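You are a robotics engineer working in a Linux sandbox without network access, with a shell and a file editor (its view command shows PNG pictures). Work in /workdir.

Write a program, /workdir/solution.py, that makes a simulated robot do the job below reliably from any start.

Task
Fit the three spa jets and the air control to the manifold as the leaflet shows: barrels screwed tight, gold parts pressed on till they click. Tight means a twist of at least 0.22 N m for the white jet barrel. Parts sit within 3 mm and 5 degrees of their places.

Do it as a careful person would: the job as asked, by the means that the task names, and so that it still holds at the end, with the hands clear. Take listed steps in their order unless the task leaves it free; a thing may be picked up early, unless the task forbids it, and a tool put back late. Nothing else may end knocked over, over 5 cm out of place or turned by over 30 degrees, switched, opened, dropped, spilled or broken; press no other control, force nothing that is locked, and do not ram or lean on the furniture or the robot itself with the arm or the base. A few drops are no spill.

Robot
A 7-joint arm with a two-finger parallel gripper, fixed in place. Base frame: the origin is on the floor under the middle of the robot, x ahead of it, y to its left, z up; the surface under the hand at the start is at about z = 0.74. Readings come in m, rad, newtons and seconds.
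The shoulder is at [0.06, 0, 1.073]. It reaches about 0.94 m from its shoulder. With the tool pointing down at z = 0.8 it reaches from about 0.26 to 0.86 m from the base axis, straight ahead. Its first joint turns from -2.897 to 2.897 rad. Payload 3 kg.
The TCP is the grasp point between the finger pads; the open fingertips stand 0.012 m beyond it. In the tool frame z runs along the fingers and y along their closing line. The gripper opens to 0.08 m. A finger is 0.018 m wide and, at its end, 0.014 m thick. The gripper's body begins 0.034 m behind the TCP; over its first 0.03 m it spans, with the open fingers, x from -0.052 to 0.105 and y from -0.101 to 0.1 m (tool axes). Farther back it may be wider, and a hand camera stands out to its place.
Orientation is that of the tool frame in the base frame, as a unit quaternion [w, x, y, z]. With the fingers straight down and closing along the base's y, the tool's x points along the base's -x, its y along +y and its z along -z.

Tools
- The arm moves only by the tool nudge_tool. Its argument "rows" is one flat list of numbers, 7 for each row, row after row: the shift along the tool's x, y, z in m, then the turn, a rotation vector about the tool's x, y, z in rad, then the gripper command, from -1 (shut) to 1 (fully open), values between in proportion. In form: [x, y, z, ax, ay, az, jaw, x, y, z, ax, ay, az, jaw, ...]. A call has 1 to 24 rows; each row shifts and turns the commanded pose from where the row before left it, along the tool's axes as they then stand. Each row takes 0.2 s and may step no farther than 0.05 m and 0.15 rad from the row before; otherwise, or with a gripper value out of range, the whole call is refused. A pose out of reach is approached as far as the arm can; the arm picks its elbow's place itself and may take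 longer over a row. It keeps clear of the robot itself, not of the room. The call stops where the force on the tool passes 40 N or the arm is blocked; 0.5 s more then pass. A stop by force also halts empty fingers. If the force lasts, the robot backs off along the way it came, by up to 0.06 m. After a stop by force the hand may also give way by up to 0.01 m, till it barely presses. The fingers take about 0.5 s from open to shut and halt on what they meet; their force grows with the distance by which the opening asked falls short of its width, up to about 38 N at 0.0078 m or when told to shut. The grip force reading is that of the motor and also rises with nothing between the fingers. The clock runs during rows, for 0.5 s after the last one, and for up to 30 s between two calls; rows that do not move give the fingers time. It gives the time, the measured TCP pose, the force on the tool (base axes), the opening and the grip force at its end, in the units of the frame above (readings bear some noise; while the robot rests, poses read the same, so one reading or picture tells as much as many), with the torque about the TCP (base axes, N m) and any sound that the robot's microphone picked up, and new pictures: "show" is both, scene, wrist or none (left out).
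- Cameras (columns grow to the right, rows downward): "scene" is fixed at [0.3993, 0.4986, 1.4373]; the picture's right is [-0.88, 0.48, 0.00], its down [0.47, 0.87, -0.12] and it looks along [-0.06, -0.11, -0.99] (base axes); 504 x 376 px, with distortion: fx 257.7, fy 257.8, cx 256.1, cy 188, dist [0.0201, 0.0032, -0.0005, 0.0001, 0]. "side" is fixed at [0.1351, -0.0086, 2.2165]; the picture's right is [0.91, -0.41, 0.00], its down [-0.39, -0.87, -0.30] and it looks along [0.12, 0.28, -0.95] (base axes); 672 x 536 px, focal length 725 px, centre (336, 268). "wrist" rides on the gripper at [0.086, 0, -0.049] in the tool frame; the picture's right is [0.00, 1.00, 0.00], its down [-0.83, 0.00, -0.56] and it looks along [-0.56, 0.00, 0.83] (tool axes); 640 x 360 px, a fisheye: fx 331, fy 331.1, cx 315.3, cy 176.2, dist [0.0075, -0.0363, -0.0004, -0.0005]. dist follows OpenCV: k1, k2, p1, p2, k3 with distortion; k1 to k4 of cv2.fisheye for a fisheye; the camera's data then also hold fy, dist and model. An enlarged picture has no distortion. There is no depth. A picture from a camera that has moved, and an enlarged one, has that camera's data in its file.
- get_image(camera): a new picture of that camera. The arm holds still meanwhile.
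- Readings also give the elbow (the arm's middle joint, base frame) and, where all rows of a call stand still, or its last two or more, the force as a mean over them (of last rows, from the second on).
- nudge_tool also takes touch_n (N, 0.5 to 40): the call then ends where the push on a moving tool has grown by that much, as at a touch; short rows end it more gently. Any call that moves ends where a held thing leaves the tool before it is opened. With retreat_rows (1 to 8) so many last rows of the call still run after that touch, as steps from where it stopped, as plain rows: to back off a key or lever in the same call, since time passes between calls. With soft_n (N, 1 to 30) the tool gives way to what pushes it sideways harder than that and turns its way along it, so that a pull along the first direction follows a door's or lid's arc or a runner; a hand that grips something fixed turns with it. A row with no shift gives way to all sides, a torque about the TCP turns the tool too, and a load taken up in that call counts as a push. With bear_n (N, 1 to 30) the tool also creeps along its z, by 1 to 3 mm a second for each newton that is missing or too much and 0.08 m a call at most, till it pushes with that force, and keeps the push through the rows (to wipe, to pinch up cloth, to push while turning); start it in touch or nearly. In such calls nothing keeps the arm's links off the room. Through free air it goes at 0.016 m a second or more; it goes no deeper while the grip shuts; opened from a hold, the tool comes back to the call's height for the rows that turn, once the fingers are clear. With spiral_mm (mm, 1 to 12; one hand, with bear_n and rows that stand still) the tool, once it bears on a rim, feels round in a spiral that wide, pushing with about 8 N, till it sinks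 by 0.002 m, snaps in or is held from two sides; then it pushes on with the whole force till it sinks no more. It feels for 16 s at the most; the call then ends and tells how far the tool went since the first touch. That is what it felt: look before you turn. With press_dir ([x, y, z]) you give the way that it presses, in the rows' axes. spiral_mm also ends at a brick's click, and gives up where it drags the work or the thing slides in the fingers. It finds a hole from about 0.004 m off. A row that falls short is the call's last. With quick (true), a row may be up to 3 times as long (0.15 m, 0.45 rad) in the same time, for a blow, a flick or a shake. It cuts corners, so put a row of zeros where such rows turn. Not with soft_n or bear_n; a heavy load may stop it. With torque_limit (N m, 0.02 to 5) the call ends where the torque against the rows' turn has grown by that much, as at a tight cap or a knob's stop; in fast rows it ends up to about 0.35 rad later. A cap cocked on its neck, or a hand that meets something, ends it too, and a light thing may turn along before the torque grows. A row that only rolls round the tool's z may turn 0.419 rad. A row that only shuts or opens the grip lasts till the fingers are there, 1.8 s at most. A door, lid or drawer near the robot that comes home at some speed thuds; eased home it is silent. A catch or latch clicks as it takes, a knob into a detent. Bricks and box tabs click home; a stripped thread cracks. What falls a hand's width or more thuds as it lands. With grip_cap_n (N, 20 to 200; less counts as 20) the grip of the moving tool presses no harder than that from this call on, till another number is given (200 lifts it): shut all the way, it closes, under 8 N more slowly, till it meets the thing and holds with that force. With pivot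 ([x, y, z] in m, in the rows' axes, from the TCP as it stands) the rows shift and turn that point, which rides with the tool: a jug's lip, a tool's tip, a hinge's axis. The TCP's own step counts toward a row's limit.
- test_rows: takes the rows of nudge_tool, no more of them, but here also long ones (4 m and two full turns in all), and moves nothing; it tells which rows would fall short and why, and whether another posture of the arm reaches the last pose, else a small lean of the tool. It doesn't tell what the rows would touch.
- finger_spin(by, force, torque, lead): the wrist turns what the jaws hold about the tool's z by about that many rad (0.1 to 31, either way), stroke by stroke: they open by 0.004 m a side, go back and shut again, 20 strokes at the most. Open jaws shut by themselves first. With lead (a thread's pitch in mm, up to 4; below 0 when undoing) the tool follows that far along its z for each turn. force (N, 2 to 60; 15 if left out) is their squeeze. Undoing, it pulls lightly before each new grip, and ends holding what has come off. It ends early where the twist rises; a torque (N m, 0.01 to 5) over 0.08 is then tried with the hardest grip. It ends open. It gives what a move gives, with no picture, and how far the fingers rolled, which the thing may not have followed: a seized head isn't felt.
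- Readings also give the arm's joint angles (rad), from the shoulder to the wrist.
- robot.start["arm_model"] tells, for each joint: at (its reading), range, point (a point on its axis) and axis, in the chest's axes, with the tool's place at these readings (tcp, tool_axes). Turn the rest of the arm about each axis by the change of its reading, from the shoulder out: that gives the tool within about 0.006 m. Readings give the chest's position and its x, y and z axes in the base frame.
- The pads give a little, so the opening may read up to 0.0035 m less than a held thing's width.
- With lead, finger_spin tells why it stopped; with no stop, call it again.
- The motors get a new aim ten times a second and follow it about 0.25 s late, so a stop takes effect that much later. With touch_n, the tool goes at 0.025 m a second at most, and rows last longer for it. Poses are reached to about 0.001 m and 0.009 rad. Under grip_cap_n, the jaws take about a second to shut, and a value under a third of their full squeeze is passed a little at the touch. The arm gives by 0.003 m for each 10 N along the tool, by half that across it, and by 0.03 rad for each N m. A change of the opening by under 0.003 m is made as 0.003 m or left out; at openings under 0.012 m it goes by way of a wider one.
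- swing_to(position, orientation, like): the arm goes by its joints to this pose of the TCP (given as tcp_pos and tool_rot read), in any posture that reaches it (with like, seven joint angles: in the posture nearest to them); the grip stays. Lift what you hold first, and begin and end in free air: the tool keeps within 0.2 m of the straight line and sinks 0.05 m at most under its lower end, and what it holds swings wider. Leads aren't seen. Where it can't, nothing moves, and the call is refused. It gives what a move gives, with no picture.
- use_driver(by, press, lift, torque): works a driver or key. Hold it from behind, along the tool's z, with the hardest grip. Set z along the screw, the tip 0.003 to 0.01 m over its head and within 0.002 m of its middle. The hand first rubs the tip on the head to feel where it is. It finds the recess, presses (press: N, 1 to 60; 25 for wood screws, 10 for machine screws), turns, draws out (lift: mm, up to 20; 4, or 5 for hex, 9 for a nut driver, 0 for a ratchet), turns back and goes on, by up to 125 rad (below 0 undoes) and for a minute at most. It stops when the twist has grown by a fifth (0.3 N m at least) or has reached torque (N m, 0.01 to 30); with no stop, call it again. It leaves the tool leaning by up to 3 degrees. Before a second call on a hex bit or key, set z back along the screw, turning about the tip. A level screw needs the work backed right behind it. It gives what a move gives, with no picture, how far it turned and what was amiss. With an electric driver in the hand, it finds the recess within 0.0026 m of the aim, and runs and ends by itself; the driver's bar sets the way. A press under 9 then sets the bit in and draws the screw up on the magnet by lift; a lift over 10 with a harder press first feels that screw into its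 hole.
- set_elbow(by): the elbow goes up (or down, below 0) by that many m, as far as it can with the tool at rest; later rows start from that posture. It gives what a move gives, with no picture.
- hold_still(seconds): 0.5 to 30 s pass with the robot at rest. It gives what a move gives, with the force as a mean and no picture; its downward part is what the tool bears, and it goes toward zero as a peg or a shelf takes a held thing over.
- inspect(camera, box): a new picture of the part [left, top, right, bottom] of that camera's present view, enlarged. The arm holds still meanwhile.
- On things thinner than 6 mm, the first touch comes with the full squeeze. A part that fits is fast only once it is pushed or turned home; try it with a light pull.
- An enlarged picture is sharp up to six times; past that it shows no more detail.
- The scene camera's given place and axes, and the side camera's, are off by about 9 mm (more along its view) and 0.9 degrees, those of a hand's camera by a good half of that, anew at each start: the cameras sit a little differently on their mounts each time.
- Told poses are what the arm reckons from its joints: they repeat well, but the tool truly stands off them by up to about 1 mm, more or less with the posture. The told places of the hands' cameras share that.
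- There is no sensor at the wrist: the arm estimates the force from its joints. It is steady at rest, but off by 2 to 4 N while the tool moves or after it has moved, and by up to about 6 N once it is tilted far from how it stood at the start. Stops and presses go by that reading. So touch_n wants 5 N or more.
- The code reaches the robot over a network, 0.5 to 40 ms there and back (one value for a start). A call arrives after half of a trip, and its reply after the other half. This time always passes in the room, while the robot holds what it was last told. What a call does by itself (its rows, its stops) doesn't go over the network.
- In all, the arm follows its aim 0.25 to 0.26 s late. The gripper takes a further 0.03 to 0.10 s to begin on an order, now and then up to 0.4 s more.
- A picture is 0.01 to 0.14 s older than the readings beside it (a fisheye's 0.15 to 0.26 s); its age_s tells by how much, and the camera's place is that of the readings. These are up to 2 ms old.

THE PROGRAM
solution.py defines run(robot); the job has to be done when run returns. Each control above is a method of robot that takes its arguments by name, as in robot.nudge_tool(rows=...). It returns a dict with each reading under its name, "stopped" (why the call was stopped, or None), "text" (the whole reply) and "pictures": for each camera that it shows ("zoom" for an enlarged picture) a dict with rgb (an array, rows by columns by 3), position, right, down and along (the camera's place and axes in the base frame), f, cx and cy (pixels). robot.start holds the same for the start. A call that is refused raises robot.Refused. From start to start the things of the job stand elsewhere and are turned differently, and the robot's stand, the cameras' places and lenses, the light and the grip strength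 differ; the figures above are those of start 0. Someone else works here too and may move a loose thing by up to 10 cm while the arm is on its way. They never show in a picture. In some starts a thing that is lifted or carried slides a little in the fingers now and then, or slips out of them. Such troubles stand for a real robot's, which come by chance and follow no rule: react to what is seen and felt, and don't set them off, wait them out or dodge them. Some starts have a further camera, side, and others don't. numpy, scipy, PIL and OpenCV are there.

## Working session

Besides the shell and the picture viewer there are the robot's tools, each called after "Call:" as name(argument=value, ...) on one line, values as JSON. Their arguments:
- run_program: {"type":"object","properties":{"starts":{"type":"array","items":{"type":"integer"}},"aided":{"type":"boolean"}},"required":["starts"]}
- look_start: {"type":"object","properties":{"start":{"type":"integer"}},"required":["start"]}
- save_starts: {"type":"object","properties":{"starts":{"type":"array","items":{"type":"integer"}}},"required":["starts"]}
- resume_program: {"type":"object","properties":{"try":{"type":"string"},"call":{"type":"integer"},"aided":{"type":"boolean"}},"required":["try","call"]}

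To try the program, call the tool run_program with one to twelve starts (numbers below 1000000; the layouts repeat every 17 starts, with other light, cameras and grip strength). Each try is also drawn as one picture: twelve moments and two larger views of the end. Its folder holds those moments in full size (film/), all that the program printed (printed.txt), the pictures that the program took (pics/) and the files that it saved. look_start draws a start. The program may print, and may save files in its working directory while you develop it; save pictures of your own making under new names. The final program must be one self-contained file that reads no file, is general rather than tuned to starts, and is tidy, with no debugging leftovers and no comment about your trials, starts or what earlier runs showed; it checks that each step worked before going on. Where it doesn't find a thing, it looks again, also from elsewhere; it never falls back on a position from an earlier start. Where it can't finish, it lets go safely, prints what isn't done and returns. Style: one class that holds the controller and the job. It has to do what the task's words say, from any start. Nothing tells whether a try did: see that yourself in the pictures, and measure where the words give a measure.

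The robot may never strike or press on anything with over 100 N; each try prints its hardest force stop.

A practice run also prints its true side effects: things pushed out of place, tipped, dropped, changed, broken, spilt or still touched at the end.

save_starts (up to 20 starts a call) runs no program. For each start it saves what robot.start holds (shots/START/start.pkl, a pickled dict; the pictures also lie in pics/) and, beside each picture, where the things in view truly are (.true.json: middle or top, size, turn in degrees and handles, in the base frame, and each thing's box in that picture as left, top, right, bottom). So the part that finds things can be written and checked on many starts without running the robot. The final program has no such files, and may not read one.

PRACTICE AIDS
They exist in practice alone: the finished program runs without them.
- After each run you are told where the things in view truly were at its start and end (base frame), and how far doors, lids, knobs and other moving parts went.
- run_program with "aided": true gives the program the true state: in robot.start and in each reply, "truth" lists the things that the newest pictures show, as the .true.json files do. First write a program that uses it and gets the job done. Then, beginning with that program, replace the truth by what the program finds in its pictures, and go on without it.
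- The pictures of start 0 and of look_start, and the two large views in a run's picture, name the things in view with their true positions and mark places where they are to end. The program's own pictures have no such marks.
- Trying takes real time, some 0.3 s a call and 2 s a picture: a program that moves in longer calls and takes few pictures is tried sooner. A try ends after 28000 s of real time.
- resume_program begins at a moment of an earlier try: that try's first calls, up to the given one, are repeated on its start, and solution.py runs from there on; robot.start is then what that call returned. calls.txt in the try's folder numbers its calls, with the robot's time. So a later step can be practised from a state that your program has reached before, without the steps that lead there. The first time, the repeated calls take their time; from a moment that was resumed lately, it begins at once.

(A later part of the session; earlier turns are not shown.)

View /tmp/m.png

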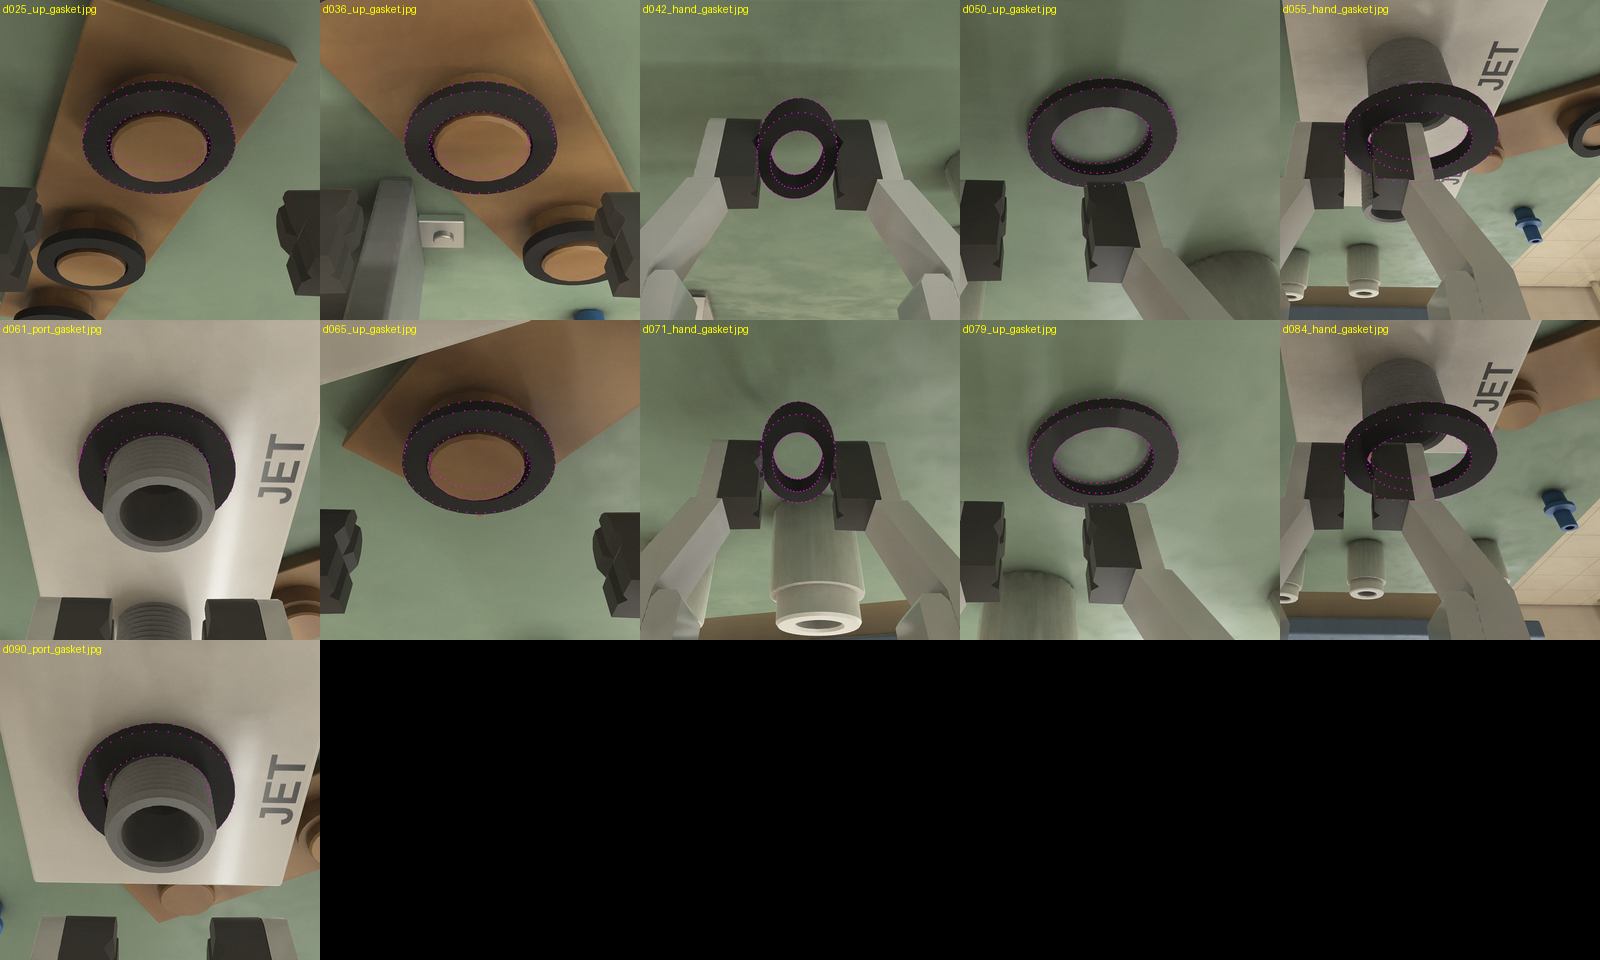

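```bash
cd /workdir; sed -n 24,34p runs/024_start0/calls.txt | cut -c1-420; for r in runs/01[7-9]_* runs/02[0-2]_*; do echo "== $r"; awk '/^def resumed/{f=1} f' $r/solution.py | sed -n '11,50p' | cut -c1-200; cut -c1-220 $r/log.txt | head -30; done
```

```text
24 45.8 s nudge_tool
25 45.8 s inspect
26 48.1 s nudge_tool
27 49.2 s nudge_tool
28 50.6 s nudge_tool
29 52.5 s nudge_tool
30 54.0 s nudge_tool
31 55.0 s nudge_tool
32 56.0 s nudge_tool
33 59.4 s nudge_tool
34 59.4 s inspect
== runs/017_start0


def run(robot):
    global GASKET_SQUASH
    job = resumed(robot, '016_start0/state021.pkl')
    for port, GASKET_SQUASH in ((1, 0.002), (2, 0.004), (3, 0.007)):
        try:
            job.fit('gasket', port)
        except Setback:
            job.lost = None
== runs/018_start0


def run(robot):
    global GASKET_SQUASH
    job = resumed(robot, '016_start0/state021.pkl')
    for port, GASKET_SQUASH in ((1, 0.002), (2, 0.004), (3, 0.007)):
        try:
            job.fit('gasket', port)
        except Setback:
            job.lost = None
#21 t=0 ===== gasket 1
#26 t=48 up gasket s=0.55 d [-0.6  0.   0. ] ax [ 0. -0.] true-off [ 0.2  0.  -0.2] tilt 0
#26 t=48 take gasket [207.4 347.4 759.3] s=0.76 yaw 2.36 pitch 0.00 room 4
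#29 t=52 held [ 0.1 -0.   3.8] w=45.5
   #30 nudge_tool {} ['stopped in row 3: the held thing left the tool; the commanded pose is now the measured one'] F [-0.2, -1.5, 1.0]
#30 t=53 SETBACK the part slipped out of the fingers
#30 t=53 ===== gasket 2
#34 t=59 up gasket s=0.52 d [-0.8  0.6  0. ] ax [ 0. -0.] true-off [-0.1 -0.3 -0.2] tilt 0
#34 t=59 take gasket [227.9 424.9 759.5] s=0.73 yaw 2.53 pitch 0.00 room 4
#37 t=63 held [ 0.1 -0.   3.5] w=44.6
   #38 nudge_tool {} ['stopped in row 3: the held thing left the tool; the commanded pose is now the measured one'] F [-0.4, -0.9, -0.4]
#38 t=64 SETBACK the part slipped out of the fingers
#38 t=64 ===== gasket 3
#42 t=71 up gasket s=0.46 d [-0.8  0.9  0. ] ax [ 0. -0.] true-off [-0.3 -0.2 -0.2] tilt 0
#42 t=71 take gasket [248.9 502.2 759.6] s=0.82 yaw 2.01 pitch 0.00 room 5
#45 t=75 held [0.2 0.  3.4] w=44.2
   #46 nudge_tool {} ['stopped in row 3: the held thing left the tool; the commanded pose is now the measured one'] F [-0.2, -0.5, -1.4]
#46 t=76 SETBACK the part slipped out of the fingers
== runs/019_start0


def run(robot):
    global GASKET_SQUASH
    job = resumed(robot, '016_start0/state021.pkl')
    job.lose_hold = lambda: None
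    for port, GASKET_SQUASH in ((1, 0.002), (2, 0.004), (3, 0.008)):
        job.pick('gasket', port)
        base = job.pose.copy()
        for dz in (0, 0.003, 0.008, 0.02, 0.06):
            job.move(job.raised(base, dz), speed=0.03) or job.move(job.raised(base, dz), speed=0.03)
            job.say('dz', dz, job.width, job.robot.last['gripper_force'], job.robot.last['force'])
            if dz in (0, 0.008, 0.06): job.check_hold()
        try:
            job.insert('gasket', port)
            job.check_hold()
            job.release()
            job.see_on_port('gasket', port)
        except Setback as e:
            job.say(e); job.release()
#26 t=48 up gasket s=0.52 d [-0.6  0.1  0. ] ax [ 0. -0.] true-off [ 0.2 -0.  -0.2] tilt 0
#26 t=48 take gasket [207.4 347.5 759.3] s=0.75 yaw 2.36 pitch 0.00 room 4
#29 t=52 held [-0.2  0.   3.6] w=45.5
#30 t=54 dz 0 0.0455 5.2 [0.2, 0.3, 0.9]
#31 t=54 hand gasket s=0.76 d [0.3 0.1 0.1] ax [0.1 0.1] true-off [-0.6  0.6 -1.3] tilt 0
#32 t=55 dz 0.003 0.0455 6.0 [1.5, 0.0, -0.4]
#33 t=57 dz 0.008 0.0451 5.5 [1.6, -0.7, -0.5]
#34 t=57 hand gasket s=0.87 d [0.1 0.1 4.1] ax [0.2 0.1] true-off [-0.3  0.5 -1.3] tilt 0
   #35 nudge_tool {} ['stopped in row 2: the held thing left the tool; the commanded pose is now the measured one'] F [0.7, -1.3, -0.9]
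#36 t=59 dz 0.02 0.0435 0.0 [-1.5, -1.8, -0.7]
#37 t=61 dz 0.06 0.0435 0.0 [-0.4, -0.3, -1.5]
#38 t=61 hand gasket s=0.23 d [-1.1  1.  -7.1] ax [6.3 0.2] true-off [  1.1   0.5 -68. ] tilt 0
#40 t=65 hand gasket s=0.43 d [ 1.1  6.9 -8.9] ax [-13.9   0. ] true-off [-239.    33.4  -81.1] tilt 0
#42 t=68 inserted [ 0.  -0.1  8.7] F [-2.7, 0.2, 4.0]
#43 t=68 hand gasket s=0.52 d [-1.7 -0.6 -6.9] ax [7.  0.5] true-off [-241.9   25.6  -59.8] tilt 0
#47 t=72 port gasket s=0.35 d [-0.8  0.8 -4.1] ax [ 0.7 -0.8] true-off [-241.9   26.4  -40.1] tilt 0
#51 t=79 up gasket s=0.57 d [-0.7  0.3  0. ] ax [ 0. -0.] true-off [ 0.4 -0.1 -0.2] tilt 0
#51 t=79 take gasket [228.3 424.7 759.2] s=0.74 yaw 2.53 pitch 0.00 room 4
#54 t=83 held [ 0.3 -0.   3.5] w=44.6
#55 t=84 dz 0 0.0446 11.0 [1.1, -2.2, 0.4]
#56 t=84 hand gasket s=0.62 d [-1.  -0.5 -0.7] ax [ 0.5 -1.1] true-off [-0.5 -0.4 -0.9] tilt 3
#57 t=86 dz 0.003 0.0446 10.8 [0.1, -0.5, -0.3]
   #58 nudge_tool {} ['stopped in row 3: the held thing left the tool; the commanded pose is now the measured one'] F [0.4, -3.0, -0.3]
#59 t=87 dz 0.008 0.0444 10.4 [0.4, -2.9, -0.2]
#60 t=87 hand gasket s=0.84 d [-0.3  0.   4.2] ax [0.5 1.3] true-off [-0.9  0.6 -1. ] tilt 1
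   #61 nudge_tool {} ['stopped in row 3: the held thing left the tool; the commanded pose is now the measured one'] F [0.0, -1.0, -1.1]
#62 t=90 dz 0.02 0.0416 0.1 [1.0, 0.0, -0.1]
#63 t=92 dz 0.06 0.0416 0.1 [-0.7, -0.5, -0.1]
#64 t=92 hand gasket s=0.26 d [ 0.6  2.6 -9.7] ax [-14.9  -0. ] true-off [ -0.3   4.2 -70.5] tilt 0
#66 t=95 hand gasket s=0.39 d [ -0.4   6.7 -10.4] ax [-13.3   0.5] true-off [-159.7   51.6  -82.7] tilt 0
== runs/020_start1


def run(robot):
    global GASKET_SQUASH
    job = Dev(Spy(robot)); job.survey()
    job.lose_hold = lambda: None
    for port, GASKET_SQUASH in ((1, 0.003), (2, 0.008), (3, 0.046)):
        job.pick('gasket', port)
        base = job.pose.copy()
        job.move(job.raised(base, 0.035), speed=0.1) or job.move(job.raised(base, 0.035), speed=0.1)
        job.say('lifted', job.width, job.robot.last['gripper_force'], job.robot.last['force'])
        job.check_hold()
        job.set_opening(0.040)
        rest = job.ports[port]
        job.travel(job.holding_pose(rest + UP * 0.034, job.heading))
        job.say('hover', job.width, job.robot.last['gripper_force'], job.robot.last['force'])
        job.check_hold()
        job.move(job.holding_pose(rest + UP * 0.018, job.heading), speed=0.02)
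        job.check_hold()
        job.release()
        job.see_on_port('gasket', port)
#21 t=38 survey ports [[542.8352436457639, 227.30195082938604, 801.8918212649799], [485.0044208223933, 285.3418204243402, 801.8918212649799], [427.1906129609343, 343.2228921306539, 801.8918212649799], [369.3202769440834,
#26 t=59 up gasket s=0.57 d [-1.2  0.1  0. ] ax [ 0. -0.] true-off [ 1.  -0.2  0.1] tilt 0
#26 t=59 take gasket [263.9 514.9 758.9] s=0.74 yaw 2.88 pitch 0.00 room 2
#29 t=64 held [-0.1  0.   2.8] w=45.2
   #30 nudge_tool {} ['stopped in row 3: the held thing left the tool; the commanded pose is now the measured one'] F [-0.1, -0.8, -1.3]
#31 t=66 lifted 0.0421 0.1 [0.1, -0.6, -1.0]
#32 t=66 hand gasket s=0.17 d [-1.3 -0.3 -1.5] ax [ 2.  -0.1] true-off [  0.8  -0.8 -37.1] tilt 0
#34 t=71 hover 0.0394 0.2 [1.0, -1.2, -1.2]
#35 t=71 hand gasket s=0.38 d [-1.1  5.3 -2. ] ax [-14.4  -0.2] true-off [-215.5  233.2  -79.5] tilt 0
#37 t=73 hand gasket s=0.45 d [-1.4 -0.9  5.5] ax [16.  -0.1] true-off [-220.4  228.5  -56.4] tilt 0
#41 t=77 port gasket s=0.36 d [-0.7  1.2 -4.3] ax [ 0.3 -0.6] true-off [-220.3  228.5  -39.6] tilt 0
#45 t=83 up gasket s=0.56 d [-0.8  0.3  0. ] ax [ 0. -0.] true-off [-0.  -0.7  0.1] tilt 0
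#45 t=83 take gasket [327.9 563.5 758.9] s=0.77 yaw 2.88 pitch 0.00 room 1
#48 t=88 held [-0.  -0.   2.6] w=44.5
   #49 nudge_tool {} ['stopped in row 3: the held thing left the tool; the commanded pose is now the measured one'] F [1.0, -1.6, -1.7]
#50 t=90 lifted 0.0382 0.0 [0.4, -0.8, -2.6]
#51 t=90 hand gasket s=0.24 d [-0.1 -3.7 -4.8] ax [12.5  0.2] true-off [ -0.5  -3.3 -40.6] tilt 0
#53 t=95 hover 0.0382 0.1 [-0.6, -0.8, -1.3]
#54 t=95 hand gasket s=0.39 d [ 0.9  4.3 -5.4] ax [-7.4 -0.3] true-off [-160.3  176.1  -83.1] tilt 0
#56 t=97 hand gasket s=0.45 d [-0.8 -0.7  5.6] ax [15.7 -0.1] true-off [-162.7  171.6  -56.5] tilt 0
#60 t=101 port gasket s=0.33 d [-0.8  0.8 -3.1] ax [ 1.6 -1.8] true-off [-162.4  172.   -40.8] tilt 0
#64 t=107 up gasket s=0.53 d [-1.1  0.   0. ] ax [ 0. -0.] true-off [0.5 0.5 0.1] tilt 0
#64 t=107 take gasket [264.5 515.2 759. ] s=0.79 yaw 2.88 pitch 0.00 room 1
#67 t=112 held [0.  0.  3.1] w=44.1
#68 t=114 lifted 0.0347 34.6 [0.2, -1.1, -2.6]
#69 t=114 hand gasket s=0.40 d [-1.5  2.8  1.9] ax [1.6 0.1] true-off [ 2.1  2.6 -0. ] tilt 0
#71 t=117 hover 0.0398 0.0 [-0.4, 0.0, -0.5]
#72 t=117 hand gasket s=0.30 d [-2.8 -9.6  0.7] ax [-14.6   0.8] true-off [-108.7  105.9  -77.2] tilt 0
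#74 t=120 hand gasket s=0.45 d [-1.6 -0.   6.3] ax [16.1  0.1] true-off [-103.   113.2  -56.2] tilt 0
#78 t=124 port gasket s=0.36 d [-1.1  0.7 -4. ] ax [ 1.1 -1.6] true-off [-103.2  113.8  -39.9] tilt 0
== runs/020_start2


def run(robot):
    global GASKET_SQUASH
    job = Dev(Spy(robot)); job.survey()
    job.lose_hold = lambda: None
    for port, GASKET_SQUASH in ((1, 0.003), (2, 0.008), (3, 0.046)):
        job.pick('gasket', port)
        base = job.pose.copy()
        job.move(job.raised(base, 0.035), speed=0.1) or job.move(job.raised(base, 0.035), speed=0.1)
        job.say('lifted', job.width, job.robot.last['gripper_force'], job.robot.last['force'])
        job.check_hold()
        job.set_opening(0.040)
        rest = job.ports[port]
        job.travel(job.holding_pose(rest + UP * 0.034, job.heading))
        job.say('hover', job.width, job.robot.last['gripper_force'], job.robot.last['force'])
        job.check_hold()
        job.move(job.holding_pose(rest + UP * 0.018, job.heading), speed=0.02)
        job.check_hold()
        job.release()
        job.see_on_port('gasket', port)
#21 t=38 survey ports [[507.99344199011176, 263.1875499411324, 802.0116948578891], [450.019231485985, 321.0368050133695, 802.0116948578891], [391.71338033588603, 379.0034458897062, 802.0116948578891], [334.1448807753454,
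#25 t=58 up gasket s=0.72 d [-0.4  0.6  0. ] ax [ 0. -0.] true-off [ 0.2 -0.1 -0. ] tilt 0
#25 t=58 take gasket [274.9 543.5 758.7] s=0.79 yaw 1.66 pitch 0.00 room 2
#28 t=63 held [-0.1  0.   2.4] w=45.1
   #29 nudge_tool {} ['stopped in row 3: the held thing left the tool; the commanded pose is now the measured one'] F [-0.4, 1.0, -0.4]
#30 t=65 lifted 0.0421 0.0 [-1.0, 0.9, -1.1]
#31 t=65 hand gasket s=0.18 d [-1.   0.3 -0.3] ax [-7.  -0.3] true-off [ -0.8  -0.2 -35.9] tilt 0
#33 t=70 hover 0.0391 0.1 [0.7, 1.1, 0.3]
#34 t=70 hand gasket s=0.41 d [-0.1  3.4 -5.5] ax [-14.   -0.1] true-off [-173.7  225.3  -83.3] tilt 0
#36 t=72 hand gasket s=0.54 d [-0.5  0.8  5.2] ax [14.8  0.2] true-off [-175.4  223.   -56.6] tilt 0
#40 t=76 port gasket s=0.33 d [-0.9  0.7 -4. ] ax [ 1.2 -0.9] true-off [-175.1  222.3  -40. ] tilt 0
#44 t=83 up gasket s=0.72 d [-0.9  0.4  0. ] ax [ 0. -0.] true-off [ 0.5  0.  -0. ] tilt 0
#44 t=83 take gasket [218.2 487.9 758.9] s=0.82 yaw 3.05 pitch 0.00 room 2
#47 t=88 held [0.3 0.  2.1] w=44.4
   #48 nudge_tool {} ['stopped in row 3: the held thing left the tool; the commanded pose is now the measured one'] F [0.1, 0.3, -1.6]
#49 t=90 lifted 0.038 0.0 [-0.4, 0.2, -2.7]
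#50 t=90 hand gasket s=0.19 d [-1.8 -3.7 -5.5] ax [-4.1  0.6] true-off [  1.2  -3.7 -41.2] tilt 0
#52 t=94 hover 0.0409 0.1 [0.1, 0.7, 0.2]
#53 t=94 hand gasket s=0.45 d [-1.4  3.6 -4.8] ax [-13.2  -0.2] true-off [-114.   167.8  -82.4] tilt 0
#55 t=96 hand gasket s=0.59 d [-1.8  0.3  4.9] ax [ 8.3 -0.2] true-off [-116.3  164.8  -57.3] tilt 0
#59 t=100 port gasket s=0.29 d [-0.3  0.8 17.4] ax [ 0.2 -0.3] true-off [-117.4  165.2  -61.4] tilt 0
#63 t=106 up gasket s=0.66 d [-0.4  0.7  0. ] ax [ 0. -0.] true-off [ 0.3  0.1 -0. ] tilt 0
#63 t=106 take gasket [273.8 544.2 758.9] s=0.82 yaw 1.67 pitch 0.00 room 2
#66 t=111 held [ 0.  -0.   3.1] w=44.4
#67 t=113 lifted 0.0207 30.8 [0.2, 0.9, -1.3]
#68 t=113 hand gasket s=0.24 d [ 2.8 -5.6  2.1] ax [10.5 -0.3] true-off [-5.2  1.8 -4.3] tilt 2
#70 t=117 hover 0.0398 0.0 [-0.1, 0.6, -0.5]
#71 t=117 hand gasket s=0.27 d [-1.9 -5.5 15.4] ax [1.6 0.3] true-off [-63.1 102.4 -62.2] tilt 0
#73 t=119 hand gasket s=0.56 d [-2.4 -0.4  4.5] ax [ 8.3 -0.1] true-off [-59.3 105.9 -57.4] tilt 0
#77 t=123 port gasket s=0.34 d [-1.2  0.9 -4.7] ax [0. 0.] true-off [-60.  106.2 -39.3] tilt 0
== runs/020_start3


def run(robot):
    global GASKET_SQUASH
    job = Dev(Spy(robot)); job.survey()
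    job.lose_hold = lambda: None
    for port, GASKET_SQUASH in ((1, 0.003), (2, 0.008), (3, 0.046)):
        job.pick('gasket', port)
        base = job.pose.copy()
        job.move(job.raised(base, 0.035), speed=0.1) or job.move(job.raised(base, 0.035), speed=0.1)
        job.say('lifted', job.width, job.robot.last['gripper_force'], job.robot.last['force'])
        job.check_hold()
        job.set_opening(0.040)
        rest = job.ports[port]
        job.travel(job.holding_pose(rest + UP * 0.034, job.heading))
        job.say('hover', job.width, job.robot.last['gripper_force'], job.robot.last['force'])
        job.check_hold()
        job.move(job.holding_pose(rest + UP * 0.018, job.heading), speed=0.02)
        job.check_hold()
        job.release()
        job.see_on_port('gasket', port)
#21 t=37 survey ports [[507.56196775970506, 404.54086968558164, 801.8921403815903], [449.5869887561752, 462.6911494387162, 801.8921403815903], [391.73349518865535, 520.8808871212018, 801.8921403815903], [333.903858614327
#26 t=57 up gasket s=0.63 d [-0.8  0.6  0. ] ax [ 0. -0.] true-off [ 0.4 -0.3  0.1] tilt 0
#26 t=57 take gasket [312.2 719.8 758.8] s=0.83 yaw 2.35 pitch 0.00 room 2
#29 t=62 held [0.1 0.  2.1] w=45.6
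   #30 nudge_tool {} ['stopped in row 3: the held thing left the tool; the commanded pose is now the measured one'] F [-1.1, -0.9, -1.4]
#31 t=63 lifted 0.0416 0.0 [-0.2, 0.0, -0.7]
#32 t=63 hand gasket s=0.41 d [ 0.9  1.6 10.6] ax [ 0.1 -0.1] true-off [  0.7   1.6 -19.7] tilt 3
#34 t=68 hover 0.0416 0.1 [0.2, -0.5, -2.5]
#35 t=68 hand gasket s=0.38 d [-1.1  3.8 -2.3] ax [-14.2   0.4] true-off [-133.1  259.2  -80.4] tilt 0
#37 t=70 hand gasket s=0.49 d [0.8 0.1 1.2] ax [13.5 -0.4] true-off [-137.5  258.1  -60.8] tilt 0
#41 t=74 port gasket s=0.34 d [-0.8  0.7 -3.8] ax [ 1.2 -1.2] true-off [-135.7  256.6  -40.1] tilt 0
#45 t=81 up gasket s=0.71 d [-1.   0.3  0. ] ax [ 0. -0.] true-off [0.1 0.  0.1] tilt 0
#45 t=81 take gasket [234.4 701.5 758.7] s=0.83 yaw 2.36 pitch 0.00 room 2
#48 t=85 held [ 0.1 -0.   3.1] w=44.8
   #49 nudge_tool {} ['stopped in row 3: the held thing left the tool; the commanded pose is now the measured one'] F [0.1, 0.1, -2.5]
#50 t=87 lifted 0.0381 0.2 [-0.3, -0.2, -2.2]
#51 t=87 hand gasket s=0.33 d [-2.3  4.2 -5.6] ax [-12.9   0.3] true-off [  4.3   0.2 -39.1] tilt 8
#53 t=92 hover 0.0381 0.1 [0.2, -0.5, -1.2]
#54 t=92 hand gasket s=0.37 d [  0.7   3.6 -11.2] ax [12.8  0. ] true-off [-77.8 202.2 -89.5] tilt 0
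#56 t=94 hand gasket s=0.55 d [-2.4  0.5  5.1] ax [9.  0.1] true-off [-78.  197.8 -57.1] tilt 0
#60 t=98 port gasket s=0.34 d [-0.9  0.7 -3.8] ax [ 0.9 -1.5] true-off [-78.8 198.5 -40.1] tilt 0
#64 t=104 up gasket s=0.53 d [-0.7 -0.1  0. ] ax [ 0. -0.] true-off [ 0.1 -0.3  0.1] tilt 0
#64 t=104 take gasket [312.6 719.6 759.1] s=0.80 yaw 2.36 pitch 0.00 room 2
#67 t=108 held [ 0.3 -0.   2.8] w=44.3
#68 t=110 lifted 0.0205 31.4 [1.5, -1.3, -1.3]
#69 t=110 hand gasket s=0.26 d [1.9 5.6 4.2] ax [7.2 0.4] true-off [ 2.3  5.6 -5. ] tilt 1
#71 t=114 hover 0.0397 0.0 [-0.8, -2.8, -1.8]
#72 t=114 hand gasket s=0.41 d [-0.2  4.1 -3.6] ax [-14.6  -0.5] true-off [-19.6 145.  -81.5] tilt 0
#74 t=116 hand gasket s=0.58 d [-2.9  0.1  4.2] ax [9.1 0. ] true-off [-19.9 140.7 -57.1] tilt 0
#78 t=119 port gasket s=0.35 d [-0.9  0.6 -3.6] ax [ 1.5 -1.7] true-off [-21.  141.7 -40.3] tilt 0
== runs/020_start4


def run(robot):
    global GASKET_SQUASH
    job = Dev(Spy(robot)); job.survey()
    job.lose_hold = lambda: None
    for port, GASKET_SQUASH in ((1, 0.003), (2, 0.008), (3, 0.046)):
        job.pick('gasket', port)
        base = job.pose.copy()
        job.move(job.raised(base, 0.035), speed=0.1) or job.move(job.raised(base, 0.035), speed=0.1)
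        job.say('lifted', job.width, job.robot.last['gripper_force'], job.robot.last['force'])
        job.check_hold()
        job.set_opening(0.040)
        rest = job.ports[port]
        job.travel(job.holding_pose(rest + UP * 0.034, job.heading))
        job.say('hover', job.width, job.robot.last['gripper_force'], job.robot.last['force'])
        job.check_hold()
        job.move(job.holding_pose(rest + UP * 0.018, job.heading), speed=0.02)
        job.check_hold()
        job.release()
        job.see_on_port('gasket', port)
#21 t=38 survey ports [[436.06183466956884, 333.1784700538956, 801.9093824988717], [379.09454470665906, 390.8144386157332, 801.9093824988717], [321.41441050547263, 448.78917547540516, 801.9093824988717], [263.64309471020
#25 t=57 up gasket s=0.69 d [0.1 0.5 0. ] ax [ 0. -0.] true-off [-1.2  1.   0.1] tilt 0
#25 t=57 take gasket [204.2 596.5 758.6] s=0.76 yaw 1.65 pitch 0.00 room 1
#28 t=61 held [-0.5 -0.   2.2] w=44.4
   #29 nudge_tool {} ['stopped in row 3: the held thing left the tool; the commanded pose is now the measured one'] F [-0.7, 0.7, 0.1]
#30 t=63 lifted 0.043 0.4 [-0.8, 0.6, 0.3]
#31 t=63 hand gasket s=0.91 d [-2.6 -0.   9.7] ax [1.5 0.3] true-off [-0.8 -1.1 -0.4] tilt 0
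#33 t=68 hover 0.0399 0.1 [0.9, -0.5, 2.4]
#34 t=68 hand gasket s=0.34 d [-0.7  4.6 -6.3] ax [-6.3 -0.3] true-off [-225.9  149.8  -84.3] tilt 0
#36 t=70 hand gasket s=0.48 d [-0.9  0.   6. ] ax [15.8  0.1] true-off [-175.3  206.2  -56.2] tilt 0
#40 t=74 port gasket s=0.34 d [-0.7  1.  -3.7] ax [ 0.9 -1. ] true-off [-175.4  206.2  -40.2] tilt 0
#44 t=81 up gasket s=0.53 d [-0.7  0.4  0. ] ax [ 0. -0.] true-off [0.2 0.1 0.1] tilt 0
#44 t=81 take gasket [150.7 538.  759.1] s=0.73 yaw 3.23 pitch 0.00 room 1
#47 t=86 held [-0.5 -0.   2.2] w=44.1
   #48 nudge_tool {} ['stopped in row 3: the held thing left the tool; the commanded pose is now the measured one'] F [0.8, -0.4, 0.5]
#49 t=88 lifted 0.0392 0.1 [1.1, 0.2, 0.6]
#50 t=88 hand gasket s=0.21 d [-0.1  4.5 -4.1] ax [14.3 -0.2] true-off [ -0.7   5.8 -40. ] tilt 0
#52 t=92 hover 0.0392 0.1 [0.0, 1.5, 1.2]
#53 t=92 hand gasket s=0.37 d [-0.2  4.4 -6.9] ax [-7.  -0.4] true-off [-115.4  152.7  -85. ] tilt 0
#55 t=94 hand gasket s=0.36 d [ 0.4 -1.9  1.4] ax [13.2 -0.1] true-off [-120.4  148.5  -60.6] tilt 0
#59 t=98 port gasket s=0.36 d [-0.7  0.8 -3.6] ax [ 1.2 -1.4] true-off [-117.7  148.4  -40.3] tilt 0
#63 t=104 up gasket s=0.66 d [0.2 0.5 0. ] ax [ 0. -0.] true-off [-0.4  0.7  0.1] tilt 0
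#63 t=104 take gasket [203.5 596.7 758.7] s=0.74 yaw 1.65 pitch 0.00 room 2
#66 t=109 held [0.3 0.  2. ] w=44.4
#67 t=111 lifted 0.0206 33.6 [1.3, 0.6, -0.6]
#68 t=111 hand gasket s=0.25 d [ 3.8 -2.4  3.3] ax [-0.7  0.3] true-off [-3.   4.4 -2.3] tilt 1
#70 t=114 hover 0.0395 0.1 [0.4, 1.5, 1.8]
#71 t=114 hand gasket s=0.26 d [ 1.2 -6.  11. ] ax [-8.2 -0.2] true-off [-65.4  86.8 -66.8] tilt 0
#73 t=116 hand gasket s=0.41 d [-1.8 -0.4  6.1] ax [16.  -0.2] true-off [-59.5  88.7 -56.2] tilt 0
#77 t=120 port gasket s=0.34 d [-0.7  0.9 -3.6] ax [ 1.  -1.3] true-off [-59.9  89.1 -40.3] tilt 0
== runs/021_start0


def run(robot):
    job = resumed(robot, '016_start0/state021.pkl')
    job.lose_hold = lambda: None
    thing = sorted(job.candidates('gasket'), key=lambda t: t.foot[1])[0]
    thing, picture = job.examine(thing)
    g = job.plan_grasp(thing, job.pose[3]); job.opening = g.opening
    job.travel(g.above); job.shoot()
    def gs(): return [np.array(t['centre']) for t in job.robot.truth if 'gasket' in t['name']]
    def row(dz, w): return [0, 0, -dz, 0, 0, 0, w / 0.04 - 1]
    V = {'slow': (0, [row(.003, 0)] * 5), 'mid': (0, [row(.015, 0)]), 'fast': (0, [row(.03, 0)]),
         'light': (.043, [row(.012, .043), row(.003, .043), row(0.001, 0)]), 'light2': (.043, [row(.015, .043), row(.001, 0)])}
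    for rep in range(3):
        for name, (w, rows) in V.items():
            c = min(gs(), key=lambda c: np.linalg.norm(c - thing.foot))
            if abs(c[2] - 0.7605) > 0.002: job.say('gasket not on peg', c); return
            pose = g.pose.copy()
            if np.linalg.norm(c[:2] - pose[:2]) > 0.0012: pose[:2] = c[:2]
            job.move(pose, speed=0.05); job.set_opening(w)
            job.opening = 0
            job.send(rows + job.still(3))
            w1 = job.width
            c = min(gs(), key=lambda c: np.linalg.norm(c - job.pose[:3]))
            job.say(name, f'w={w1*1e3:.1f} gf={job.robot.last["gripper_force"]} lift={1e3*(job.pose[2]-pose[2]):.1f}', 'in hand', (c - job.pose[:3]) @ job.rot * 1e3, 'z', [round(c[2]*1e3) for c in gs(
            job.aim = job.pose[:3], job.rot
            job.move(job.raised(pose, 0.0155), speed=0.03)
            job.set_opening(0.062); job.send(job.still(2))
#28 t=51 slow w=34.7 gf=35.1 lift=15.1 in hand [-1.2  0.2 -1.2] z [777, 767, 762] [3, 3, 3]
#34 t=58 mid w=34.7 gf=35.1 lift=14.6 in hand [-0.3  0.6  1.3] z [774, 765, 762] [2, 2, 2]
#40 t=65 fast w=34.7 gf=37.0 lift=30.6 in hand [-0.1  0.5  0.3] z [791, 775, 765] [7, 7, 7]
#46 t=72 light w=43.0 gf=37.4 lift=15.7 in hand [0.  0.5 9.4] z [767, 760, 760] [16, 0, 0]
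#52 t=79 light2 w=20.5 gf=36.8 lift=16.1 in hand [-0.8  0.5  8.8] z [768, 760, 760] [14, 0, 0]
#58 t=87 slow w=27.6 gf=36.9 lift=14.8 in hand [-1.2  0.2  5.5] z [770, 762, 761] [1, 1, 1]
#64 t=94 mid w=20.5 gf=35.8 lift=15.6 in hand [-1.3 -0.2  7.3] z [769, 760, 760] [28, 0, 0]
#70 t=102 fast w=20.5 gf=37.6 lift=29.8 in hand [-1.   0.1  4.5] z [786, 760, 760] [29, 0, 0]
#76 t=110 light w=20.5 gf=36.7 lift=15.9 in hand [-1.7  0.6  8.6] z [768, 760, 760] [28, 0, 0]
#82 t=118 light2 w=20.5 gf=36.6 lift=16.0 in hand [-0.   0.3  7.7] z [769, 760, 760] [27, 0, 0]
   #87 nudge_tool {} ['stops so far: 1, the hardest at 40 N', 'stopped in row 1: the force on the tool passed its limit at 40 N (the readings are from after the stop); the c'] F [-1.2, -0.7, 1.2]
   #88 nudge_tool {} ['stops so far: 1, the hardest at 40 N'] F [0.2, -2.4, -0.2]
#88 t=125 slow w=27.6 gf=36.1 lift=14.1 in hand [ 1.5 -0.1  6.8] z [768, 761, 760] [1, 1, 1]
   #89 nudge_tool {} ['stops so far: 1, the hardest at 40 N'] F [-0.4, -2.3, 0.2]
   #90 nudge_tool {} ['stops so far: 1, the hardest at 40 N'] F [-0.4, -2.3, 0.9]
   #91 nudge_tool {} ['stops so far: 1, the hardest at 40 N'] F [-0.5, -2.3, 0.9]
   #92 nudge_tool {} ['stops so far: 1, the hardest at 40 N'] F [0.7, 0.5, 0.1]
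   #93 nudge_tool {} ['stops so far: 1, the hardest at 40 N'] F [0.4, 0.6, 0.1]
   #94 nudge_tool {} ['stops so far: 1, the hardest at 40 N'] F [0.3, -0.1, 2.7]
#94 t=132 mid w=20.5 gf=38.3 lift=16.1 in hand [ 0.4 -0.   8.8] z [768, 760, 760] [21, 0, 0]
   #95 nudge_tool {} ['stops so far: 1, the hardest at 40 N'] F [-0.7, -1.4, 3.5]
   #96 nudge_tool {} ['stops so far: 1, the hardest at 40 N'] F [-0.7, -2.6, 0.0]
   #97 nudge_tool {} ['stops so far: 1, the hardest at 40 N'] F [-0.6, -2.7, 0.3]
   #98 nudge_tool {} ['stops so far: 1, the hardest at 40 N'] F [-0.7, 0.8, 1.8]
   #99 nudge_tool {} ['stops so far: 1, the hardest at 40 N'] F [-0.5, -1.3, 5.1]
   #100 nudge_tool {} ['stops so far: 1, the hardest at 40 N'] F [-1.9, 0.0, -0.8]
#100 t=140 fast w=20.5 gf=36.6 lift=29.7 in hand [-0.9 -0.2  6.4] z [784, 760, 760] [29, 0, 0]
   #101 nudge_tool {} ['stops so far: 1, the hardest at 40 N'] F [0.1, -1.5, 1.6]
   #102 nudge_tool {} ['stops so far: 1, the hardest at 40 N'] F [0.9, -1.2, 0.5]
   #103 nudge_tool {} ['stops so far: 1, the hardest at 40 N'] F [0.9, -1.4, 0.7]
== runs/022_start0


def run(robot):
    job = resumed(robot, '016_start0/state021.pkl')
    job.lose_hold = lambda: None
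    def gs(): return [t for t in job.robot.truth if 'gasket' in t['name']]
    def near(p): return min(gs(), key=lambda t: np.linalg.norm(np.array(t['centre']) - p))
    def row(dz, roll=0): return [0, 0, -dz, roll, 0, 0, -1]
    for thing in sorted(job.candidates('gasket'), key=lambda t: t.foot[1])[:2]:
        thing, picture = job.examine(thing)
        g = job.plan_grasp(thing, job.pose[3]); job.opening = g.opening
        job.travel(g.above); job.shoot()
        V = {'peel.15': (0.003, [row(.003, .15), row(.006), row(.006), row(0, -.15)]),
             'peel.22': (0.003, [row(.002, .11), row(.002, .11), row(.006), row(.006), row(0, -.11), row(0, -.11)]),
             'peelfast': (0.003, [row(.003, .15), row(.014), row(0, -.15)])}
        for rep in range(2):
            for name, (up, rows) in V.items():
                t = near(thing.foot); c = np.array(t['centre'])
                if abs(c[2] - 0.7605) > 0.001 or t['tilt'] > 2: job.say('gasket not on peg', t); break
                pose = job.raised(g.pose, up)
                if np.linalg.norm(c[:2] - pose[:2]) > 0.001: pose[:2] = c[:2]
                job.move(pose, speed=0.03); job.set_opening(0)
                job.send(rows + job.still(3))
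                t = near(job.pose[:3])
                job.say(name, f'w={job.width*1e3:.1f} gf={job.robot.last["gripper_force"]} lift={1e3*(job.pose[2]-pose[2]):.1f}', 'in hand', (t['centre'] - job.pose[:3]) @ job.rot * 1e3, [(t['centre']
                job.aim = job.pose[:3], job.rot
                job.move(job.raised(pose, 0.0125 - up), speed=0.03)
                job.set_opening(0.062); job.send(job.still(3))
#28 t=51 peel.15 w=20.2 gf=38.3 lift=15.6 in hand [-0.6  0.3 10.3] [([0.205, 0.348, 0.769], 1), ([0.229, 0.426, 0.76], 0), ([0.25, 0.503, 0.76], 0)]
#31 t=55 gasket not on peg {'name': 'black gasket', 'centre': [0.206, 0.348, 0.762], 'size': [0.046, 0.046, 0.004], 'yaw': -11.0, 'tilt': 18, 'foot_top_z': [0.751, 0.772]}
#31 t=55 gasket not on peg {'name': 'black gasket', 'centre': [0.206, 0.348, 0.762], 'size': [0.046, 0.046, 0.004], 'yaw': -11.0, 'tilt': 18, 'foot_top_z': [0.751, 0.772]}
#38 t=68 peel.15 w=20.7 gf=37.9 lift=15.1 in hand [ 0.  -0.2  7.8] [([0.204, 0.351, 0.762], 20), ([0.231, 0.424, 0.771], 1), ([0.248, 0.505, 0.76], 0)]
   #39 nudge_tool {} ['stopped in row 2: the force on the tool passed its limit at 40 N (the readings are from after the stop); the c'] F [0.6, 0.5, 1.7]
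#41 t=71 gasket not on peg {'name': 'black gasket', 'centre': [0.23, 0.424, 0.762], 'size': [0.046, 0.046, 0.004], 'yaw': -13.0, 'tilt': 19, 'foot_top_z': [0.749, 0.774]}
#41 t=71 gasket not on peg {'name': 'black gasket', 'centre': [0.23, 0.424, 0.762], 'size': [0.046, 0.046, 0.004], 'yaw': -13.0, 'tilt': 19, 'foot_top_z': [0.749, 0.774]}
```

```bash
cd /workdir; sed -n '1p;45,175p' runs/023_start1/log.txt | cut -c1-330 | grep -v "=====" | sed 's/the force on the tool changed by as much as was asked; the commanded pose now lies on the ro/TOUCH/; s/survey ports.*\]\] n/survey n/' | grep -v -E " (up|held) " | cut -c1-250
```

```text
#21 t=37 survey n 17 [] leaflet True
#119 t=198 take barrel [316.4 350.  741.3] s=0.81 yaw 0.78 pitch -0.12 room 9
#124 t=208 hand barrel s=0.83 d [-0.6  0.1  0.1] ax [ 0.1 -0.1] true-off [ 0.7 -0.3 -0.9] tilt 0
   #126 nudge_tool {'touch_n': 10} ['stopped in row 11: the force on the tool changed by as much as was asked; the commanded pose now lies on the r'] F [0.2, -1.6, 0.2]
#126 t=213 inserted true-off [-0.   0.9  5.9] tilt 0 [0.1 0.3 7.3] F [0.2, -1.6, 0.2]
   #129 finger_spin {'by': 12, 'force': 15, 'torque': 0.32, 'lead': 2.0} ['fingers rolled: 12.008', 'strokes: 5'] F [-0.7, -0.7, -2.0]
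   #130 finger_spin {'by': 12, 'force': 15, 'torque': 0.32, 'lead': 2.0} ['fingers rolled: 7.016', 'strokes: 5', 'stopped: the twist at the wrist rose to the torque asked for'] F [-0.5, 0.5, -1.5]
#133 t=305 port barrel s=0.94 d [-0.1  0.5  0.9] ax [ 0.2 -0.3] true-off [ 0.1  0.4 -1. ] tilt 0
#137 t=312 take barrel [477.4 470.9 741.5] s=0.81 yaw 3.40 pitch 0.00 room 11
#142 t=320 hand barrel s=0.92 d [-0.6 -0.1 -0.3] ax [0.5 0.1] true-off [ 0.2 -0.  -1.7] tilt 0
   #144 nudge_tool {'touch_n': 10} ['stopped in row 11: the force on the tool changed by as much as was asked; the commanded pose now lies on the r'] F [-1.5, -1.2, 1.1]
#144 t=325 inserted true-off [-0.4  0.6  5.9] tilt 0 [-0.2 -0.2  6.9] F [-1.5, -1.2, 1.1]
   #147 finger_spin {'by': 12, 'force': 15, 'torque': 0.32, 'lead': 2.0} ['fingers rolled: 12.008', 'strokes: 5'] F [-0.8, -0.6, -0.3]
   #148 finger_spin {'by': 12, 'force': 15, 'torque': 0.32, 'lead': 2.0} ['fingers rolled: 6.824', 'strokes: 4', 'stopped: the twist at the wrist rose to the torque asked for'] F [-1.5, -2.1, -1.6]
#151 t=415 port barrel s=0.92 d [-0.4  0.3  1.1] ax [ 0.2 -0.3] true-off [-0.   0.3 -1.1] tilt 0
#153 t=418 SETBACK the spout is no longer where it was
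#168 t=449 take barrel [ 27.3 636.8 741.5] s=0.82 yaw 2.36 pitch 0.00 room 60
#173 t=459 hand barrel s=0.91 d [-0.4 -0.  -0.2] ax [0.4 0. ] true-off [-0.1 -0.3 -1.3] tilt 0
   #175 nudge_tool {'touch_n': 10} ['stopped in row 11: the force on the tool changed by as much as was asked; the commanded pose now lies on the r'] F [-1.0, -2.4, -2.2]
#175 t=464 inserted true-off [0.1 0.4 5.9] tilt 0 [ 0.3 -0.4  6.9] F [-1.0, -2.4, -2.2]
   #178 finger_spin {'by': 12, 'force': 15, 'torque': 0.32, 'lead': 2.0} ['fingers rolled: 12.008', 'strokes: 5'] F [-0.6, -0.7, -0.8]
   #179 finger_spin {'by': 12, 'force': 15, 'torque': 0.32, 'lead': 2.0} ['fingers rolled: 6.65', 'strokes: 4', 'stopped: the twist at the wrist rose to the torque asked for'] F [-0.6, -0.4, 0.0]
#182 t=555 port barrel s=0.92 d [-0.1 -0.1  0.9] ax [ 0.2 -0.2] true-off [ 0.2  0.6 -1. ] tilt 0
#186 t=561 take spout [696.1 253.7 741. ] s=0.83 yaw 2.00 pitch 0.00 room 16
#191 t=568 hand spout s=0.86 d [ 0.2  0.4 -0.3] ax [-0.  -1.8] true-off [ 0.3 -0.1 -1.5] tilt 2
#193 t=572 inserted true-off [-0.   0.9  0.2] tilt 2 [0.6 0.7 0.9] F [-1.3, 0.5, 3.5]
#197 t=576 port spout s=0.96 d [0.6 0.6 0.5] ax [ 0.1 -0.4] true-off [ 0.4  0.3 -1.3] tilt 0
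#201 t=582 take spout [690.7  49.3 739.9] s=0.82 yaw 2.35 pitch 0.00 room 33
#206 t=591 hand spout s=0.87 d [-0.1 -0.1 -1.4] ax [-0.2  0.4] true-off [-0.4  0.5 -0.7] tilt 1
   #208 nudge_tool {'touch_n': 10} ['stopped in row 6: TOUCH'] F [-0.3, -0.7, 2.3]
   #209 nudge_tool {'bear_n': 12, 'spiral_mm': 4, 'press_dir': [-0.0018485527172624615, 0.0007642285043227924, 0.9999979994018211]} ['the tool went since the first touch: [0.0002, -0.0011, -0.0007]'] F [0.6, -0.8, 7.4]
#210 t=612 inserted true-off [ 0.6 -0.4 -0.8] tilt 0 [ 0.5 -0.7 -1.6] F [0.8, -0.4, 6.0]
#214 t=617 port spout s=0.97 d [-0.1 -0.5  0.4] ax [ 0.1 -0.3] true-off [-0.4  0.1 -1.2] tilt 0
#218 t=624 take spout [772.7  64.4 741. ] s=0.88 yaw 2.36 pitch 0.00 room 41
#223 t=633 hand spout s=0.91 d [ 0.1  0.4 -0.2] ax [ 0.1 -1.5] true-off [-0.1  1.1 -1.1] tilt 2
   #225 nudge_tool {'touch_n': 10} ['stopped in row 6: TOUCH'] F [-0.8, -1.3, 2.0]
#227 t=649 inserted true-off [-0.9  0.4  0.2] tilt 5 [-1.9  1.1  0.8] F [0.7, -2.7, 4.5]
#231 t=653 port spout s=0.98 d [-0.5  0.2  0.7] ax [ 0.2 -0.3] true-off [ 0.5  0.2 -1.5] tilt 0
#235 t=660 take ring [608.3 357.8 740.8] s=0.95 yaw 1.14 pitch 0.00 room 8
#240 t=669 hand ring s=0.90 d [ 0.4  0.  -0.7] ax [ 0.3 -0.1] true-off [-0.3  0.9 -1.8] tilt 0
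   #242 nudge_tool {'touch_n': 10} ['stopped in row 13: the force on the tool changed by as much as was asked; the commanded pose now lies on the r'] F [0.3, -0.8, 0.1]
#242 t=674 inserted true-off [1.  0.9 1.1] tilt 0 [0.4 0.3 2.1] F [0.3, -0.8, 0.1]
   #243 nudge_tool {'touch_n': 22} ['heard: snap', 'stopped in row 4: TOUCH'] F [-2.5, -1.1, -1.2]
#243 t=675 pressed -1.3
#247 t=680 port ring s=0.94 d [0.1 0.4 0.9] ax [-0.   0.1] true-off [-0.2  0.5 -0.9] tilt 0
#251 t=686 take ring [325.7 224.5 741.3] s=0.94 yaw 3.06 pitch 0.00 room 13
#256 t=694 hand ring s=0.90 d [-0.2  0.  -0.1] ax [0.3 0.1] true-off [ 0.3  0.7 -1.2] tilt 1
   #258 nudge_tool {'touch_n': 10} ['stopped in row 13: the force on the tool changed by as much as was asked; the commanded pose now lies on the r'] F [0.2, -1.7, 1.2]
#258 t=699 inserted true-off [-0.4  0.6  1.1] tilt 0 [-0.4  0.2  2.6] F [0.2, -1.7, 1.2]
   #259 nudge_tool {'touch_n': 22} ['heard: snap', 'stopped in row 4: TOUCH'] F [0.8, -0.2, -1.5]
#259 t=700 pressed -1.5
#263 t=704 port ring s=0.93 d [-0.5  0.   0.7] ax [-0.   0.1] true-off [ 0.1  0.6 -0.7] tilt 0
#267 t=710 take ring [561.6  69.9 740.8] s=0.91 yaw 2.36 pitch 0.00 room 34
#272 t=720 hand ring s=0.89 d [ 0.6  0.  -0.5] ax [ 0.2 -0.1] true-off [-0.2 -0.  -1.6] tilt 0
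   #274 nudge_tool {'touch_n': 10} ['stopped in row 14: the force on the tool changed by as much as was asked; the commanded pose now lies on the r'] F [-0.4, -0.7, 2.0]
#274 t=725 inserted true-off [1.1 0.4 1.1] tilt 0 [0.4 0.4 1.8] F [-0.4, -0.7, 2.0]
   #275 nudge_tool {'touch_n': 22} ['heard: snap', 'stopped in row 4: TOUCH'] F [0.5, -0.9, -0.3]
#275 t=726 pressed -0.8
#279 t=730 port ring s=0.94 d [ 0.1 -0.1  0.8] ax [-0.   0.1] true-off [-0.1  0.6 -0.7] tilt 0
#283 t=738 take spool [ 735.8 -109.1  740.8] s=0.72 yaw 2.36 pitch 0.00 room 54
#288 t=748 hand spool s=0.89 d [ 0.1 -0.  -0.3] ax [0.4 0.1] true-off [ 0.4 -0.4 -1.4] tilt 0
#290 t=751 inserted true-off [ 0.8  0.3 -0.8] tilt 0 [0.4 0.1 0.1] F [-0.3, -0.9, 0.8]
#294 t=755 port spool s=0.95 d [-0.  -0.2 -0. ] ax [ 0.3 -0.3] true-off [ 0.8  0.5 -0.8] tilt 0
#298 t=761 take cap [718.3  -9.2 739.5] s=0.77 yaw 2.36 pitch 0.00 room 60
#303 t=769 hand cap s=0.92 d [ 0.8  0.  -0.4] ax [ 0.  -0.1] 
#305 t=773 inserted  [0.2 0.9 0.8] F [-0.8, -1.4, 3.6]
   #306 nudge_tool {'touch_n': 22} ['heard: snap', 'stopped in row 4: TOUCH'] F [-1.4, -1.4, -0.2]
#306 t=774 pressed -1.2
#310 t=778 port cap s=0.89 d [-0.1  0.4 -0.7] ax [ 0.2 -0.1] 
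#311 t=781 END
```

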